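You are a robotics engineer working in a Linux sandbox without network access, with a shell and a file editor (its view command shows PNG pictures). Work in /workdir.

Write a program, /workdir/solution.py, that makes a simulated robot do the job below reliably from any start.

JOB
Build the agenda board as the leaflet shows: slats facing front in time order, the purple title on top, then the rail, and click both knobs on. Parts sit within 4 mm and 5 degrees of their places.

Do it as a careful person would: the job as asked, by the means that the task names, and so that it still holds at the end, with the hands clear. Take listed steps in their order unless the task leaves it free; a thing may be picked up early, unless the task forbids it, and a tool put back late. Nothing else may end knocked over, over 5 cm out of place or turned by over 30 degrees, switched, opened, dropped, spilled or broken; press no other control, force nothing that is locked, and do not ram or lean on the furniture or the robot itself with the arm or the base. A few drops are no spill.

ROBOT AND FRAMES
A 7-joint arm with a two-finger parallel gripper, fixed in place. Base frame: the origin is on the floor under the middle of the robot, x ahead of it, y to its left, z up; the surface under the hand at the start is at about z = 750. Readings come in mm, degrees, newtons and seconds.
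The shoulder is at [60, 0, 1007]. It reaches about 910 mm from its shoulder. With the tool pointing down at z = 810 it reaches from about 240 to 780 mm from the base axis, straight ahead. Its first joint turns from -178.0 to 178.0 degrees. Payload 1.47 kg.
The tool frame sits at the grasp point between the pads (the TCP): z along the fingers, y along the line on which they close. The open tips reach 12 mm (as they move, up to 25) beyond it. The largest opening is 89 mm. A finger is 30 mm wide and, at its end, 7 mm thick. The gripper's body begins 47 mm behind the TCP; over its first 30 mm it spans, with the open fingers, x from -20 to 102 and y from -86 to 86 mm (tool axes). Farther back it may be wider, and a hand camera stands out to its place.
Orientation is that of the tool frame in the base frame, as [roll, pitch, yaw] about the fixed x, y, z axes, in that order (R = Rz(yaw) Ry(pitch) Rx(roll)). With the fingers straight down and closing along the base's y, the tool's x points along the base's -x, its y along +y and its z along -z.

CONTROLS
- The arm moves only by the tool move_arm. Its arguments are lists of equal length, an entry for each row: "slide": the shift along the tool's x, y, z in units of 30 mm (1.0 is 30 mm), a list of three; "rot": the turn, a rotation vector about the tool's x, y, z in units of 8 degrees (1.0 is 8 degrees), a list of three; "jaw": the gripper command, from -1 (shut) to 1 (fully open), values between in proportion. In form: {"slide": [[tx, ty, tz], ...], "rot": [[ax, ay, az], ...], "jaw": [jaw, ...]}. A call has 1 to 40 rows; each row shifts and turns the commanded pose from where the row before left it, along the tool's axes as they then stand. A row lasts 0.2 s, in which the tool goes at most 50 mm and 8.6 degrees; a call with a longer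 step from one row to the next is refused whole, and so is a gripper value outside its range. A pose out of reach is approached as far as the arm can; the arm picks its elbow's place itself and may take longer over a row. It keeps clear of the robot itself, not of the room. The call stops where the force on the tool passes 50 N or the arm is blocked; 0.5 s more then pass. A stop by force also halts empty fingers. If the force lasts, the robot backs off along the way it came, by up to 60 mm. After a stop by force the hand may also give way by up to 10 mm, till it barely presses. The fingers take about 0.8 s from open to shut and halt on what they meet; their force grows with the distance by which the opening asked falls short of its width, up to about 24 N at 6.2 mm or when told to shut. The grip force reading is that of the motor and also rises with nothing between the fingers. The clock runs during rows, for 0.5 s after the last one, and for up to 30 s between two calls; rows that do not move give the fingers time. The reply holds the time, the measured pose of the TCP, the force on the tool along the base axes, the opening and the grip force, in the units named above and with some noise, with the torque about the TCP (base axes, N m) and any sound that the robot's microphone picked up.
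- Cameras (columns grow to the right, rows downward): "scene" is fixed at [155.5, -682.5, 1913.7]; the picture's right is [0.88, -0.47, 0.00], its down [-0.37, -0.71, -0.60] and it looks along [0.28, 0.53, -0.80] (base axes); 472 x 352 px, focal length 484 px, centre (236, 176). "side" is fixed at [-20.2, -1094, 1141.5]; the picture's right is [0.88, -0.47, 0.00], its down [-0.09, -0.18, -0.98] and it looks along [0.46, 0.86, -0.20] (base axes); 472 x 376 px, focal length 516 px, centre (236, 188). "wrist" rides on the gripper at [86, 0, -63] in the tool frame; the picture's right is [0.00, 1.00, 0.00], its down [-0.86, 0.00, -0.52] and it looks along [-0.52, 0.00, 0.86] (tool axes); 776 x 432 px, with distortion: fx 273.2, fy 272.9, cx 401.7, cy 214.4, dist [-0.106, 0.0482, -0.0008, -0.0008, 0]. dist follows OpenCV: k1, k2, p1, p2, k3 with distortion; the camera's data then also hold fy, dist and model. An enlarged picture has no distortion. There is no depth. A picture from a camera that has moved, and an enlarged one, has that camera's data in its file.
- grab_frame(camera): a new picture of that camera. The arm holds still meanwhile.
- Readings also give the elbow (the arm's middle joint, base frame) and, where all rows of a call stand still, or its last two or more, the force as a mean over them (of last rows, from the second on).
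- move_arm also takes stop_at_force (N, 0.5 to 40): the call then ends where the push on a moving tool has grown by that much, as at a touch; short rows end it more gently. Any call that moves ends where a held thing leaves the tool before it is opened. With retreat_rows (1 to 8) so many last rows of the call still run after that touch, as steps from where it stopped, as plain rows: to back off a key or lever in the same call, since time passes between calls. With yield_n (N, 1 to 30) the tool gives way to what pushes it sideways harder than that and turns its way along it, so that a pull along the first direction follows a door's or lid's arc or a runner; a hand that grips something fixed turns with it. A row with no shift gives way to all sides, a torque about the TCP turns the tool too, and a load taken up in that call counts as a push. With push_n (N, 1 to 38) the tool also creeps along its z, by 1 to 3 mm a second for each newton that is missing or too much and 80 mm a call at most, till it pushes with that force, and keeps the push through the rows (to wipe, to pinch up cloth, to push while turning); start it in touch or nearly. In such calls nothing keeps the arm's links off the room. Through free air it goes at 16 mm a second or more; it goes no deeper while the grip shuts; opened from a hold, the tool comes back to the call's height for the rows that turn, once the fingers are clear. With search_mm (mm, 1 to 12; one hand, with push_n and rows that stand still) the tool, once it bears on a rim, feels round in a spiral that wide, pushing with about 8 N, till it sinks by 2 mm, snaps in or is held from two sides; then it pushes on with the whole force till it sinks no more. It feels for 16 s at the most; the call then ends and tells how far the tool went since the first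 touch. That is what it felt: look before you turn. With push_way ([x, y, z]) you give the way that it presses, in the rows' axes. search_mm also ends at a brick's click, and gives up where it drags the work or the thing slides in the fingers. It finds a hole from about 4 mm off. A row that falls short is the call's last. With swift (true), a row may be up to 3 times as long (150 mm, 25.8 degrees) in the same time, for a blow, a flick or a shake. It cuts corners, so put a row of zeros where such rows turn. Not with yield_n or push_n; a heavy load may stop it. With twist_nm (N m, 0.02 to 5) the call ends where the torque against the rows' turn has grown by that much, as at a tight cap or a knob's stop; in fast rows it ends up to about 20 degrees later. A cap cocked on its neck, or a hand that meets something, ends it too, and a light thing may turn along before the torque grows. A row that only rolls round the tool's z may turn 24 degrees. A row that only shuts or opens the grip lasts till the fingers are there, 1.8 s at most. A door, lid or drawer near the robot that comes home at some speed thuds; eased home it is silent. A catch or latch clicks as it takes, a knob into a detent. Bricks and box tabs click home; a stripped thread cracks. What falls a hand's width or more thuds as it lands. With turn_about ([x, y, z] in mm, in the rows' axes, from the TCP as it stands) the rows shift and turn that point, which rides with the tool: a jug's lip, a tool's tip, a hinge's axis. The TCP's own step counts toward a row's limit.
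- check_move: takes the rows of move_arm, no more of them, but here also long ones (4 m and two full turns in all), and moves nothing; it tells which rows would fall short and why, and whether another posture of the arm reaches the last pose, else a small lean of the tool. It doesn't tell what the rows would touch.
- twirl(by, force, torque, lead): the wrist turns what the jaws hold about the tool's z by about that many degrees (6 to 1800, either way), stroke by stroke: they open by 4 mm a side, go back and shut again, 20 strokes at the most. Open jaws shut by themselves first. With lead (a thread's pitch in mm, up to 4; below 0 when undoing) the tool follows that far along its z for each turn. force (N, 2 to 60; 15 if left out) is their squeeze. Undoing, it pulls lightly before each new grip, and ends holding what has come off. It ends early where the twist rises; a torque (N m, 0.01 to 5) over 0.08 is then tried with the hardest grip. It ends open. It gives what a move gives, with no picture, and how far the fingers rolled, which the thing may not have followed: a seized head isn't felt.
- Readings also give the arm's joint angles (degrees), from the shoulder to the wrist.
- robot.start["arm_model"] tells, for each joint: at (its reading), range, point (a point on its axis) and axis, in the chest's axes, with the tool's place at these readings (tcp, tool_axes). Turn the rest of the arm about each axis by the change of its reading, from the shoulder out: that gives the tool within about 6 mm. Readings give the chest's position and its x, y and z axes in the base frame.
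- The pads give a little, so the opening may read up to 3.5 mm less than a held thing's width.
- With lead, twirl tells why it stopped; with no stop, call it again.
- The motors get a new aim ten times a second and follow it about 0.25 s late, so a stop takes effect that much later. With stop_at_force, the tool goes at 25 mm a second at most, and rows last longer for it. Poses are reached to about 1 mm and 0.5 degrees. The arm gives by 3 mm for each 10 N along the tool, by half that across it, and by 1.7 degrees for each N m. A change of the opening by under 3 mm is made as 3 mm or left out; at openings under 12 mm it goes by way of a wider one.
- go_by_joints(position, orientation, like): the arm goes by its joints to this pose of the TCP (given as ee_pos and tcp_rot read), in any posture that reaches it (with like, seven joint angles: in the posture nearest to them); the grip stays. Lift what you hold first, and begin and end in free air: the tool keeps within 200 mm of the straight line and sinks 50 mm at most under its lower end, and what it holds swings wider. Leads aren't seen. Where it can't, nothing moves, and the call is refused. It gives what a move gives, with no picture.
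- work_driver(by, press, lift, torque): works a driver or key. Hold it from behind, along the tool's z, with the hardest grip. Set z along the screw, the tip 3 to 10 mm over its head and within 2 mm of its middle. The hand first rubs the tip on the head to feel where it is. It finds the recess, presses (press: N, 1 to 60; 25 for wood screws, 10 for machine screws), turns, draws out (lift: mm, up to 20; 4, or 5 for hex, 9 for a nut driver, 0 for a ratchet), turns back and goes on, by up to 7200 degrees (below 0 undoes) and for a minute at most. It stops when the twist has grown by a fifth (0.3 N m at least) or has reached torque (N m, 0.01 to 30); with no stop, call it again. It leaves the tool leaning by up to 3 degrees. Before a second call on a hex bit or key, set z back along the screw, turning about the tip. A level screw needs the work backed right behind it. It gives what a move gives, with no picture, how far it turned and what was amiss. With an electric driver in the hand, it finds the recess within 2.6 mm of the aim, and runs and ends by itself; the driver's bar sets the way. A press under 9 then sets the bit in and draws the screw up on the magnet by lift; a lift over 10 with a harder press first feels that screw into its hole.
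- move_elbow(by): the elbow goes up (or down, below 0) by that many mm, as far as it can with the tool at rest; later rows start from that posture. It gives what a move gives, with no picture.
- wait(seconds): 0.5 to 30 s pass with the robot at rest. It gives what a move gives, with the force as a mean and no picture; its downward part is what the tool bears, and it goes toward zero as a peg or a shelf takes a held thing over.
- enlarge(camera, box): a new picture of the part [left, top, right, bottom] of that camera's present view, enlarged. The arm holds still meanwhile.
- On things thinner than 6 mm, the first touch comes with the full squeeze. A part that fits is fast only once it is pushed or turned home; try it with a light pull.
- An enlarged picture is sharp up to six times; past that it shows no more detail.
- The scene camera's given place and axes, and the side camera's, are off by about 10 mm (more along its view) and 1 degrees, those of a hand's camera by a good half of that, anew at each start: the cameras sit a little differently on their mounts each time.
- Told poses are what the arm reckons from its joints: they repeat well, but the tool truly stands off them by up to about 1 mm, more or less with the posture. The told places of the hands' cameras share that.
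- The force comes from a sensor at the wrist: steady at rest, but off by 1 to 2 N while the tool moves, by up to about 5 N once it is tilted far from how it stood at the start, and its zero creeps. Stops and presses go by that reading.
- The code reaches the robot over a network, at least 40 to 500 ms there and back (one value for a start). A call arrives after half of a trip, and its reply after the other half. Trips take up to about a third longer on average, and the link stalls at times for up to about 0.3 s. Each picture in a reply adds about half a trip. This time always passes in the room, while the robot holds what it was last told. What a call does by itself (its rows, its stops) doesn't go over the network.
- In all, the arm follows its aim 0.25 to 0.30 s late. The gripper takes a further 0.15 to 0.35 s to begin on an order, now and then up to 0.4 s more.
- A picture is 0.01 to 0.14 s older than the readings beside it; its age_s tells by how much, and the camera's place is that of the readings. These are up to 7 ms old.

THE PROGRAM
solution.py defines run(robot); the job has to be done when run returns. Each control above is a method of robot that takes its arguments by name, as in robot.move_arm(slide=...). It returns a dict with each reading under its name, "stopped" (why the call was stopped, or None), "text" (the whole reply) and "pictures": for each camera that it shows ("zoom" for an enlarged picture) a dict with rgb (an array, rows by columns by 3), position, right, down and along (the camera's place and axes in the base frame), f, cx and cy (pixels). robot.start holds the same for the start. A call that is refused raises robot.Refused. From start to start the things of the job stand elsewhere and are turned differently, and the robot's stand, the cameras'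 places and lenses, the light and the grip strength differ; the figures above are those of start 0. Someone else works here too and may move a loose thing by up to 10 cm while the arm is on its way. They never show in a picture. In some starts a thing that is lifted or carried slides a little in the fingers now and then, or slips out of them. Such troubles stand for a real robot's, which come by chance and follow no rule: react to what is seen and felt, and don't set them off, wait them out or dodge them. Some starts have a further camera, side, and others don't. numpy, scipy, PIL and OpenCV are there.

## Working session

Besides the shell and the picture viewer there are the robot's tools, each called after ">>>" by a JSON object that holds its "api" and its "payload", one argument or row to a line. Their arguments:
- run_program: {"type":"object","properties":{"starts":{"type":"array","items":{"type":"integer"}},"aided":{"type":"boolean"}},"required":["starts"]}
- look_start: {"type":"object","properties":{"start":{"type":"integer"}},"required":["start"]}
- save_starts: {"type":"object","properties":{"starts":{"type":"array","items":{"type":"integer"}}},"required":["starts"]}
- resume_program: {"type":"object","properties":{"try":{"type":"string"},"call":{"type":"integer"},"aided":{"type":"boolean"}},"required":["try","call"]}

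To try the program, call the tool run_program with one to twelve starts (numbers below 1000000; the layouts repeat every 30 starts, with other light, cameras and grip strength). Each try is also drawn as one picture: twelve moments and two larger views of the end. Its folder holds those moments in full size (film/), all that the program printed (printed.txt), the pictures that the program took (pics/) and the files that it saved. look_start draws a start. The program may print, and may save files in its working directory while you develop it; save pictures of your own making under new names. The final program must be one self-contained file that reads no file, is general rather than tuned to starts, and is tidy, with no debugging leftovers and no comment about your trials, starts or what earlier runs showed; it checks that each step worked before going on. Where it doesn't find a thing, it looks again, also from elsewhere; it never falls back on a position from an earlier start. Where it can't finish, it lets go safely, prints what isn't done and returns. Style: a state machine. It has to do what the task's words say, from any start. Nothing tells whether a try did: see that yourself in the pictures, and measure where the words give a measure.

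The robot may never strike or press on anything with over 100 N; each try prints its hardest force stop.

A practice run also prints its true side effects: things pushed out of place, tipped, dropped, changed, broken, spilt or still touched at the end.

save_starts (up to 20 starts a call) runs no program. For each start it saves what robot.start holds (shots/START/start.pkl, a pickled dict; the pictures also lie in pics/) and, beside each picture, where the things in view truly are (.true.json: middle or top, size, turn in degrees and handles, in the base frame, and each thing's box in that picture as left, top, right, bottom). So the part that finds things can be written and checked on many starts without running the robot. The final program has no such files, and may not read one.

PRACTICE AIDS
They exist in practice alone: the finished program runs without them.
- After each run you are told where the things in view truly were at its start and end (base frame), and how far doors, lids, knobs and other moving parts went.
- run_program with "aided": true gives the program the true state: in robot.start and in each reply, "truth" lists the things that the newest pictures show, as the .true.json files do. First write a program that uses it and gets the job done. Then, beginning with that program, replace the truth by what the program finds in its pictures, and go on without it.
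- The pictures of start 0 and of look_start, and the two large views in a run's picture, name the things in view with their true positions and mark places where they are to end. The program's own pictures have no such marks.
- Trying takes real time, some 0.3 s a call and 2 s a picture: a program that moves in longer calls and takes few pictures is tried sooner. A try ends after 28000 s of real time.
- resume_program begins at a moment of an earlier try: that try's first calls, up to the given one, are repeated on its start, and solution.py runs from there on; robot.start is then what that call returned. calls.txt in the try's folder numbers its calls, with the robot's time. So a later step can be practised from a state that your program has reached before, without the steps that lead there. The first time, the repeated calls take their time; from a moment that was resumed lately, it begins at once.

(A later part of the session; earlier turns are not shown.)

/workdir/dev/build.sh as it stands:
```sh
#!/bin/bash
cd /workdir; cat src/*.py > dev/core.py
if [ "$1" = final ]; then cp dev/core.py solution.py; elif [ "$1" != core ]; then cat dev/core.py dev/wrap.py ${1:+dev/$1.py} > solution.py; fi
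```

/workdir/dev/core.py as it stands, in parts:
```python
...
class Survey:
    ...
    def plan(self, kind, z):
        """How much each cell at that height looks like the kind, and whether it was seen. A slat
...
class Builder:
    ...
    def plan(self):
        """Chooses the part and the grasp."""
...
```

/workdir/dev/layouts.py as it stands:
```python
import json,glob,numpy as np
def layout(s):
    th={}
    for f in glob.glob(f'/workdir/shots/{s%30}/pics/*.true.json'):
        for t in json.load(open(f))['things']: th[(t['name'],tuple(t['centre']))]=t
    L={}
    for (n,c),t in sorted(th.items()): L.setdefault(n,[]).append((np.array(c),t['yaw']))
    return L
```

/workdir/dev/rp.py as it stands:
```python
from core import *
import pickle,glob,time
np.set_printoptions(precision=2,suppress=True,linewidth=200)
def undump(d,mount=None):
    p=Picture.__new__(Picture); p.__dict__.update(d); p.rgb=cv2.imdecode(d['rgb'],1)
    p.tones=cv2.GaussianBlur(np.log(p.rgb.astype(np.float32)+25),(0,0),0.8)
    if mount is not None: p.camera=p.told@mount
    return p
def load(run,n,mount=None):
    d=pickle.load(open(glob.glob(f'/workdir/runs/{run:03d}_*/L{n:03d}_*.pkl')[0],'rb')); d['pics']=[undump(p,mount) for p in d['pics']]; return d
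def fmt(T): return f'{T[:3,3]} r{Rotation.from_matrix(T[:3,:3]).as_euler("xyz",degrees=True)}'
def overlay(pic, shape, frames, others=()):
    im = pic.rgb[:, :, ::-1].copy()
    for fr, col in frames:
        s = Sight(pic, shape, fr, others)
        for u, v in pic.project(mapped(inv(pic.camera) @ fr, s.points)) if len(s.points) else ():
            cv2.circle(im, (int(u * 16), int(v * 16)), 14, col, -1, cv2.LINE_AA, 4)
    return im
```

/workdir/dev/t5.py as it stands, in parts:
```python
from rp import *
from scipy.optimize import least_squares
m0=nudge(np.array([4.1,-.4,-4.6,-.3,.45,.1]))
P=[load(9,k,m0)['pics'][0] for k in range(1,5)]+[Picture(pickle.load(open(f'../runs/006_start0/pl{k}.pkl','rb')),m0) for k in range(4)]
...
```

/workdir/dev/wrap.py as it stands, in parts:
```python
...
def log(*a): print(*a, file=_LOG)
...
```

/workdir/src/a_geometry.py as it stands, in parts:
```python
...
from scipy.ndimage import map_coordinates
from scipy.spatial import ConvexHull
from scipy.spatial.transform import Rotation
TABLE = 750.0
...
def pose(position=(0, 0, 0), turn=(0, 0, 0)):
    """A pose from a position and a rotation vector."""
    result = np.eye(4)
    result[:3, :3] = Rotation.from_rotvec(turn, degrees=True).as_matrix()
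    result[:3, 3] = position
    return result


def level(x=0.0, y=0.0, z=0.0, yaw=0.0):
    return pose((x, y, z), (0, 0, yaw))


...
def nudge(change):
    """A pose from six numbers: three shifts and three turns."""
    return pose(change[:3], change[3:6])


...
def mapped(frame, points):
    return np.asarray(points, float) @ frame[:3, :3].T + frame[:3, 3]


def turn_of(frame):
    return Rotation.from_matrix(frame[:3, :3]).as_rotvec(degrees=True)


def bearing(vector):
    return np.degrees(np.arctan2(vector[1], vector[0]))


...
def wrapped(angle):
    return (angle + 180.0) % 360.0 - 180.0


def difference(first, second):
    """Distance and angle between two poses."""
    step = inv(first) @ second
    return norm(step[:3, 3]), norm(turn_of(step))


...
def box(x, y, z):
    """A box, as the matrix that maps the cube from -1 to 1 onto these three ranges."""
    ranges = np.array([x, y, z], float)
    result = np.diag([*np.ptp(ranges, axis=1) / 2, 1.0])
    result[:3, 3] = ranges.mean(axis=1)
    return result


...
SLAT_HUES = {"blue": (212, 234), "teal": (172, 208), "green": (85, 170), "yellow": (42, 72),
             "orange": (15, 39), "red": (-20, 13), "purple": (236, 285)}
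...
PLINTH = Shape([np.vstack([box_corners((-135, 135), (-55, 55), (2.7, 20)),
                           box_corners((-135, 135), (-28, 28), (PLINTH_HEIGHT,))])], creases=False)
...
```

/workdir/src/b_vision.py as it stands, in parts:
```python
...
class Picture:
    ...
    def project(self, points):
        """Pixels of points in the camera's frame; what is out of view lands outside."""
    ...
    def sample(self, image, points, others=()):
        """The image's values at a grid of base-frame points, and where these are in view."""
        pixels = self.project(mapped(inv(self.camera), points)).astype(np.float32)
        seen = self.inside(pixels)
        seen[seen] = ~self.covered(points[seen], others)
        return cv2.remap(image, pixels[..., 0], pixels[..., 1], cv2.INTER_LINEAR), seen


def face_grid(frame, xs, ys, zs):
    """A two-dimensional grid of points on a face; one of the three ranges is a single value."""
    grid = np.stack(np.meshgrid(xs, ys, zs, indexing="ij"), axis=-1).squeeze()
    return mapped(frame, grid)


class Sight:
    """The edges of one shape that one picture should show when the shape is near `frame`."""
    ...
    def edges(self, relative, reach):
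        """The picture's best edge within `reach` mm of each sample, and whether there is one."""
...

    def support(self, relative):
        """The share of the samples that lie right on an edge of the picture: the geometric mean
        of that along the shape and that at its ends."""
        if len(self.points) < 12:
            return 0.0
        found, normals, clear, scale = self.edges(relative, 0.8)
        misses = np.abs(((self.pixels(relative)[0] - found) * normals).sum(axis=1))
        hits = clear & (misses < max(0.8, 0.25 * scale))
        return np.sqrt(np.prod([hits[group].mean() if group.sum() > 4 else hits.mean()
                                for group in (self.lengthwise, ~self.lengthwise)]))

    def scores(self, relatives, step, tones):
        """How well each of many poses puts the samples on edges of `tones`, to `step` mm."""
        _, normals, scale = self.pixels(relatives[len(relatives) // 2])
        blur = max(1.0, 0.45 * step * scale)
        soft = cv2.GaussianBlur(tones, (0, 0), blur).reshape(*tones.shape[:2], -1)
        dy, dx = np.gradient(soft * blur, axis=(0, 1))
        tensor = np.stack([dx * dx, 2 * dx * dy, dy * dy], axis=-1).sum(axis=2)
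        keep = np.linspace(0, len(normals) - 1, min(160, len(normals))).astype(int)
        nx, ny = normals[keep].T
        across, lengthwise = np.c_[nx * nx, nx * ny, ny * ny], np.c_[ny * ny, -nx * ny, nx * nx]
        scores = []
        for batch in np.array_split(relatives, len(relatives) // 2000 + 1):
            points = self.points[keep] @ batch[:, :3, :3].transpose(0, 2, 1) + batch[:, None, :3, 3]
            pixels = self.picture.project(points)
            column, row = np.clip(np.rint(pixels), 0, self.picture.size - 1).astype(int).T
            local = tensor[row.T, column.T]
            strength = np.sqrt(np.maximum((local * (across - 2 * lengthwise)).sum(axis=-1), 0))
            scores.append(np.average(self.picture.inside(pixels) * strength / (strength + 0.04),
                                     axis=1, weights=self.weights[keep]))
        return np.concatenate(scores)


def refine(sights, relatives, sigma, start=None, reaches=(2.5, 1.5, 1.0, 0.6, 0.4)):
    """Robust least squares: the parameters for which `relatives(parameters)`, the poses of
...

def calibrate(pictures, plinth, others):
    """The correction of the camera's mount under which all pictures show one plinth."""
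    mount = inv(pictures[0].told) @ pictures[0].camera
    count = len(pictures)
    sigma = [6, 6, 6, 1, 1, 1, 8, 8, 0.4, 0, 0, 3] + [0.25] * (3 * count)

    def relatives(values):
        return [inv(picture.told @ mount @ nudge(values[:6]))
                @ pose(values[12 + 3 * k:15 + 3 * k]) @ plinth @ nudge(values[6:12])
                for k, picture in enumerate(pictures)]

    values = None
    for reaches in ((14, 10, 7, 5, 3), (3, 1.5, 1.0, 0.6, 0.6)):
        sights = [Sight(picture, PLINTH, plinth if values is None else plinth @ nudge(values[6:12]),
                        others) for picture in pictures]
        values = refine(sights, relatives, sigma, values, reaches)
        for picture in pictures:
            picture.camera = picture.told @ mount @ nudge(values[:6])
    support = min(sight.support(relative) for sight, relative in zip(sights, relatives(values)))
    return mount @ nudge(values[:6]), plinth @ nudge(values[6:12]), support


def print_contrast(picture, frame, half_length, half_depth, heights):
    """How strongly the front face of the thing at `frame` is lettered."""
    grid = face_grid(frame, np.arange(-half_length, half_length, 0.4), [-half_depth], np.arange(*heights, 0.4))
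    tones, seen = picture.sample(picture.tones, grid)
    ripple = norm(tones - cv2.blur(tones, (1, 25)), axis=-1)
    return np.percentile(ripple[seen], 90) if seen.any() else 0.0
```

View /workdir/tmp/a.png

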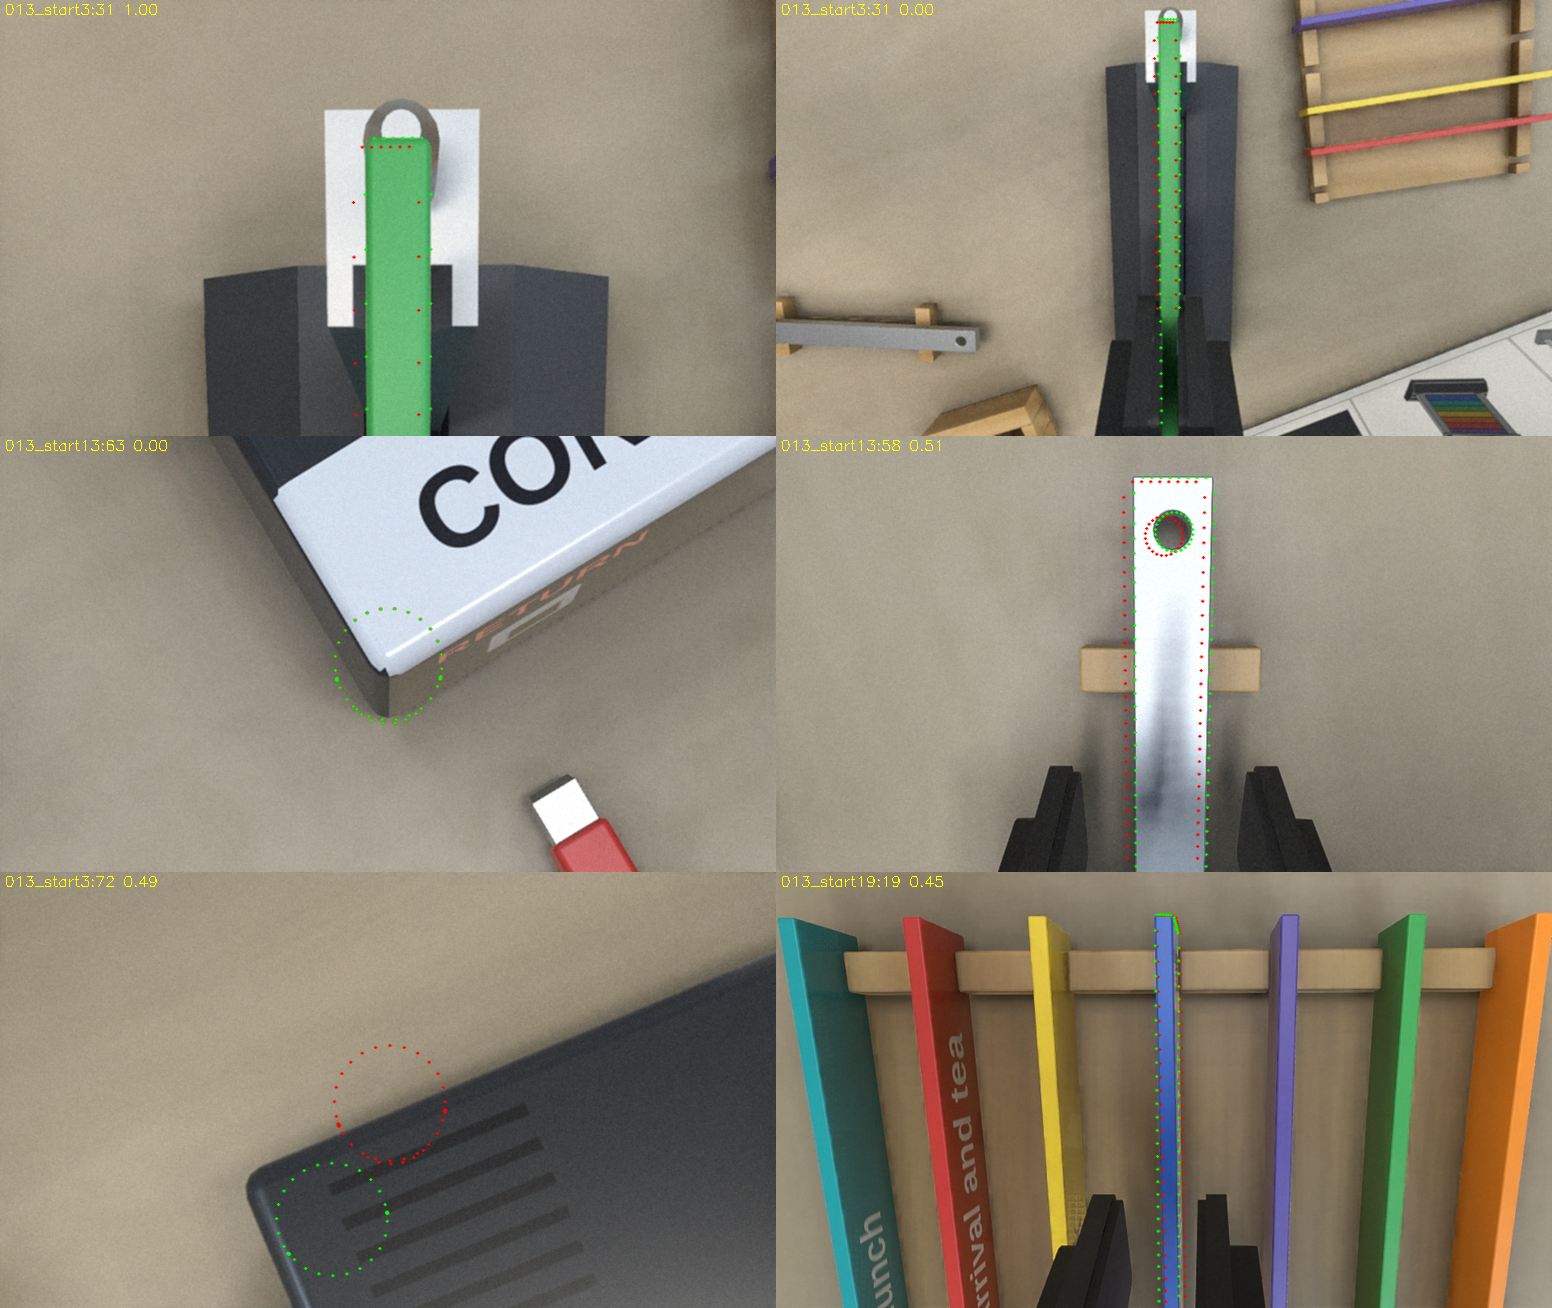

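```bash
cd /workdir; python3 - <<'E'
s=open('src/a_geometry.py').read()
s=s.replace('from scipy.spatial import ConvexHull','from scipy.optimize import least_squares\nfrom scipy.spatial import ConvexHull')
open('src/a_geometry.py','w').write(s)

s=open('src/b_vision.py').read()
a=s.index('    def support(self, relative):'); b=s.index('    def scores(self')
s=s[:a]+'''    def support(self, relative):
        """From 0 to 1: how well the picture confirms both the long edges and the ends."""
        if len(self.points) < 12:
            return 0.0
        found, normals, clear, scale = self.edges(relative, 1.2)
        misses = np.abs(((self.pixels(relative)[0] - found) * normals).sum(axis=1))
        hits = clear & (misses < max(1.2, 0.4 * scale))
        sides, ends = [hits[group].mean() if group.sum() > 4 else hits.mean()
                       for group in (self.lengthwise, ~self.lengthwise)]
        return np.sqrt(sides * (0.1 + 0.9 * ends))

    def contrast(self, relative, look):
        """How much the image `look` differs between the two sides of the edges."""
        if len(self.points) < 12:
            return 0.0
        pixels, normals, scale = self.pixels(relative)
        first, second = [map_coordinates(look, (pixels + side * scale * normals).T[::-1], order=1)
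                         for side in (2, -2)]
        return np.abs(first - second).mean()

'''+s[b:]
a=s.index('def calibrate('); b=s.index('def print_contrast')
s=s[:a]+'''def calibrate(pictures, sightings):
    """From the plinth's poses as fitted in each picture: the correction of the camera's mount
    under which all pictures show one plinth, the pose of that, and its support."""
    x, y, _ = np.mean([at[:3, 3] for at in sightings], axis=0)
    plinth = level(x, y, TABLE, bearing(sum(at[:3, 0] for at in sightings)))
    sigma = np.array([6, 6, 6, 1, 1, 1, 8, 8, 0.4, 0.01, 0.01, 3] + [0.25] * (3 * len(pictures)))

    def relatives(values):
        return [inv(picture.told @ nudge(values[:6])) @ pose(shift) @ plinth @ nudge(values[6:12])
                for picture, shift in zip(pictures, values[12:].reshape(-1, 3))]

    def corners(poses):
        return np.ravel([picture.project(mapped(relative, PLINTH.corners))
                         for picture, relative in zip(pictures, poses)])

    seen = corners([inv(picture.camera) @ at for picture, at in zip(pictures, sightings)])
    values = least_squares(lambda trial: np.r_[corners(relatives(trial)) - seen, trial / sigma],
                           np.zeros(len(sigma)), loss="soft_l1", x_scale=sigma).x
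    for reaches in ((4, 3, 2), (1.5, 1.0, 0.6, 0.6)):
        sights = [Sight(picture, PLINTH, picture.camera @ relative)
                  for picture, relative in zip(pictures, relatives(values))]
        values = refine(sights, relatives, sigma, values, reaches)
    supports = [sight.support(relative) for sight, relative in zip(sights, relatives(values))]
    return nudge(values[:6]), plinth @ nudge(values[6:12]), np.mean(supports)


'''+s[b:]
open('src/b_vision.py','w').write(s)
E
cat > src/c_survey.py <<'E'


# -------------------------------------------------------------------------------- survey

def ramp(values, low, high):
    return np.clip((values - low) / (high - low), 0, 1).astype(np.float32)


def look_of(rgb, table, look):
    """How much each pixel has the look, from 0 to 1, judged against the table's colour. A look
    is a slat's name, "wood", "metal", "dark", "black", or "any" for all but the table."""
    soft = cv2.GaussianBlur(rgb.astype(np.float32), (0, 0), 0.7)
    if look in SLAT_HUES:
        hue, saturation, value = cv2.split(cv2.cvtColor(soft / np.float32(table), cv2.COLOR_RGB2HSV))
        low, high = SLAT_HUES[look]
        least = {"green": 0.22, "purple": 0.28, "teal": 0.33}.get(look, 0.42)
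        return (ramp(np.abs(wrapped(hue - (low + high) / 2)) - (high - low) / 2, 3, -3)
                * ramp(saturation, least - 0.07, least + 0.07) * ramp(value, 0.12, 0.3))
    red, green, blue = cv2.split(np.log((soft + 8) / np.float32(table + 8)))
    warm, bright = red - blue, (red + green + blue) / 3
    plain = ramp(np.abs(green - (red + blue) / 2), 0.25, 0.15)
    if look == "wood":
        return ramp(warm, 0.08, 0.25) * ramp(warm, 1.1, 0.8) * plain
    if look == "metal":
        return ramp(warm, -0.06, -0.22) * ramp(warm, -0.9, -0.7) * ramp(bright, -0.9, -0.6) * plain
    if look == "dark":
        return ramp(bright, -0.25, -0.6) * ramp(warm, 0.0, -0.15) * plain
    if look == "black":
        return ramp(bright, -0.55, -0.95) * ramp(warm, 0.35, 0.15)
    return np.maximum(ramp(np.abs(warm), 0.1, 0.22), ramp(bright, -0.6, -0.9))


class Survey:
    """Plan views of the table from wide pictures, in which things are spotted by their look."""

    CELL = 3.0
    XS, YS = np.arange(220.0, 920.0, CELL), np.arange(-580.0, 860.0, CELL)

    def __init__(self, pictures, others=()):
        self.pictures, self.others = pictures, others
        self.plan = functools.cache(self._plan)
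        self.colours = [self._table_colour(picture) for picture in pictures]
        self.colour = np.mean(self.colours, axis=0)
        taken, known = self.plan("any", TABLE)
        self.bare = (taken < 0.5) & (known > 0)
        self.edge = self.YS[self.bare.sum(axis=0) * self.CELL > 110].max(initial=0.0)

    def _grid(self, z):
        return face_grid(np.eye(4), self.XS, self.YS, [z])

    def _table_colour(self, picture):
        """The commonest warm tint on the table's plane."""
        rgb, seen = picture.sample(picture.rgb, self._grid(TABLE)[::4, self.YS < 500][:, ::4])
        warm = np.log((rgb[seen, 0] + 8.0) / (rgb[seen, 2] + 8.0))
        return np.median(rgb[seen][warm >= np.percentile(warm, 40)], axis=0)

    def _plan(self, look, z):
        """How much each cell at that height has the look, and whether it was seen. A slat's
        colour counts in any picture, all else only where all that show the cell agree."""
        views = [picture.sample(look_of(picture.rgb, colour, look), self._grid(z), self.others)
                 for picture, colour in zip(self.pictures, self.colours)]
        looks, seen = map(np.array, zip(*views))
        merged = (looks * seen).max(axis=0) if look in SLAT_HUES else np.where(seen, looks, 1).min(axis=0)
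        return np.float32(merged * seen.any(axis=0)), np.float32(seen.any(axis=0))

    def spot(self, look, z, length, width, gap, rim):
        """Level poses on the table of patches of that look, height and size, the best first.
        From `gap` mm outside the patch, a rim has to look different."""
        alike, known = self.plan(look, z)
        other = known - (alike if look in SLAT_HUES else self.plan("any", z)[0])
        layers = np.dstack([alike * (self.YS < self.edge), known, other])
        boxes = [tuple(2 * int((side / 2 + grown) / self.CELL) + 1 for side in (length, width))
                 for grown in (0, gap, gap + rim)]
        inner, between, outer = np.prod(boxes, axis=1)
        middle, apart = np.array(alike.shape) / 2, max(0.4 * length, 24)
        patches = []
        step = 180.0 if length == width else np.degrees(max(10.0, width / 3) / length)
        for yaw in np.arange(0.0, 180.0, step):
            axes = level(yaw=yaw)[:2, :2]
            half = (middle @ np.abs(axes)).astype(int)
            warp = np.c_[axes, middle - axes @ half]
            turned = cv2.warpAffine(layers, warp[::-1], tuple(2 * half),
                                    flags=cv2.INTER_LINEAR | cv2.WARP_INVERSE_MAP)
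            sums = [cv2.boxFilter(turned, -1, box, normalize=False) for box in boxes]
            inside, around = sums[0] / inner, (sums[2] - sums[1]) / (outer - between)
            scores = (inside[..., 0] / np.maximum(inside[..., 1], 0.8)
                      * (around[..., 2] / np.maximum(around[..., 1], 0.8)) ** 3)
            for _ in range(6):
                _, score, _, cell = cv2.minMaxLoc(scores)
                cv2.circle(scores, cell, int(apart / self.CELL), 0, -1)
                x, y = warp @ (*cell, 1) * self.CELL + (self.XS[0], self.YS[0])
                patches.append((score, level(x, y, TABLE, yaw)))
        distinct = []
        for score, at in sorted(patches, key=lambda patch: -patch[0]):
            if score > 0.06 and all(difference(at, other)[0] > apart for other in distinct):
                distinct.append(at)
        return distinct

    def clearance(self, points):
        """How far the points are from whatever is not bare table."""
        bare = cv2.medianBlur(np.uint8(self.bare), 3)
        distances = cv2.distanceTransform(np.pad(bare, 1), cv2.DIST_L2, 3)[1:-1, 1:-1] * self.CELL
        cells = (points[..., :2] - (self.XS[0], self.YS[0])) / self.CELL
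        return map_coordinates(distances, np.moveaxis(cells, -1, 0), order=1)

    def clutter(self, near):
        """Boxes for whatever stands around a place, the thing there left out."""
        levels = np.array([10, 26, 50, 80])
        solid = np.cumprod([self.plan("any", TABLE + z)[0][::4, ::4] > 0.5 for z in levels], axis=0)
        grid, heights = self._grid(TABLE)[::4, ::4], (solid.T * levels).max(axis=-1).T
        away = norm(grid[..., :2] - near[:2], axis=-1)
        chosen = (heights > 0) & (away > 32) & (away < 140)
        return np.array([pose(foot) @ box((-6, 6), (-6, 6), (0, height))
                         for foot, height in zip(grid[chosen], heights[chosen])]).reshape(-1, 4, 4)
E
cat > dev/t10.py <<'E'
# survey + calibration replay against truth
from rp import *
from layouts import layout
import sys,re
for pat in sys.argv[1:]:
 for r in sorted(glob.glob(f'../runs/{pat}')):
    s=int(re.findall(r'start(\d+)',r)[0]); L=layout(s); out=[]
    if not glob.glob(r+'/survey1.pkl'): continue
    ds=[pickle.load(open(f,'rb')) for f in sorted(glob.glob(r+'/L*PLINTH.pkl'))[:6]]
    ds=[d for d in ds if d['pivot'] is None and np.hypot(*(d['at'][:2,3]-L['agenda plinth'][0][0][:2]))<35][:4]
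    m=np.eye(4)
    if len(ds)==4:
        m,pl,sup=calibrate([undump(d['pics'][0],np.eye(4)) for d in ds],[d['at'] for d in ds])
        out.append(f'cal {m[:3,3].round(1)}{turn_of(m)} e{(pl[:2,3]-L["agenda plinth"][0][0][:2]).round(1)} s{sup:.2f}')
    t=time.time(); sv=Survey([undump(d,m) for d in pickle.load(open(r+'/survey1.pkl','rb'))]); out.append(f'edge {sv.edge:.0f}')
    a,b=L['grooved post']; L['block']=[((a[0]+b[0])/2,a[1])]
    for n,args in [('agenda plinth',('dark',772,270,110,6,14)),('block',('wood',780,110,60,6,12)),('top rail',('metal',772,248,22,5,10)),('black knob',('black',765,17,17,12,14))]+[(c+' slat',(c,777,200,6,9,10)) for c in SLAT_HUES]:
        pl=sv.spot(*args)
        for c,y in L[n]:
            e=[np.hypot(*(p[:2,3]-c[:2])) for p in pl]
            if not e or min(e)>35: out.append(f'{n[:6]}:MISS({min(e+[999]):.0f})'); continue
            k=int(np.argmin(e)); dy=wrapped(2*(bearing(pl[k][:3,0])-y))/2*(n!='black knob')
            if k>len(L[n])-1 or e[k]>15 or abs(dy)>6: out.append(f'{n[:6]}:#{k} e{e[k]:.0f} y{dy:.0f}')
    print(s,f'{time.time()-t:.0f}s',' | '.join(out))
E
dev/build.sh core; cd dev; timeout 550 python3 t10.py '011*' '013*' 012_start4
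```

```text
0 18s cal [ 5.   0.3 -4.1][-0.14  0.39 -0.02] e[-0.1 -0.4] s0.96 | edge 482
11 18s cal [-0.4  3.   7.1][ 0.15 -0.04  0.38] e[0.1 1.4] s0.99 | edge 485
12 17s cal [4.7 3.3 7.7][ 0.47 -0.2   0.34] e[-0.6  0.6] s0.96 | edge 482 | block:#0 e25 y7
13 16s cal [-1.7  0.  -8.5][-0.23  0.14 -0.14] e[2.5 0.1] s0.97 | edge 584 | orange:#0 e18 y-1
14 17s edge 692 | block:#0 e10 y19 | yellow:MISS(45) | red sl:#2 e19 y-0
15 14s cal [-3.5  5.9 -5.1][-0.33 -0.05  0.61] e[-0.6 -0.3] s0.97 | edge 482
19 15s cal [10.8  1.8 -4.7][-0.42 -0.22  0.12] e[0.7 0.9] s1.00 | edge 482
3 17s cal [ 2.2 -6.3  2.6][-0.49 -0.35  0.18] e[ 0.8 -1.2] s1.00 | edge 680 | black :#4 e7 y-0 | yellow:#0 e26 y1 | orange:#0 e23 y1
6 14s cal [ 0.4 -4.5  6.6][ 0.65 -0.51 -0.08] e[-0.6 -1.7] s0.99 | edge 581 | block:#0 e16 y-10 | yellow:#0 e21 y0 | orange:#0 e23 y0
7 16s cal [-6.1 -8.6 -4.5][ 0.21 -0.16  0.04] e[-0.5 -1.7] s0.99 | edge 581 | yellow:#0 e17 y-1 | orange:#2 e23 y-1
9 15s cal [ -8.7  -0.  -10.7][-0.11 -0.94  0.38] e[-0.3 -0.7] s0.96 | edge 533 | orange:#0 e18 y-2
4 16s cal [-2.9 -7.9  8.3][-0.44 -0.75  0.18] e[0.6 0.4] s0.98 | edge 584 | black :MISS(105) | yellow:#0 e16 y-0
```

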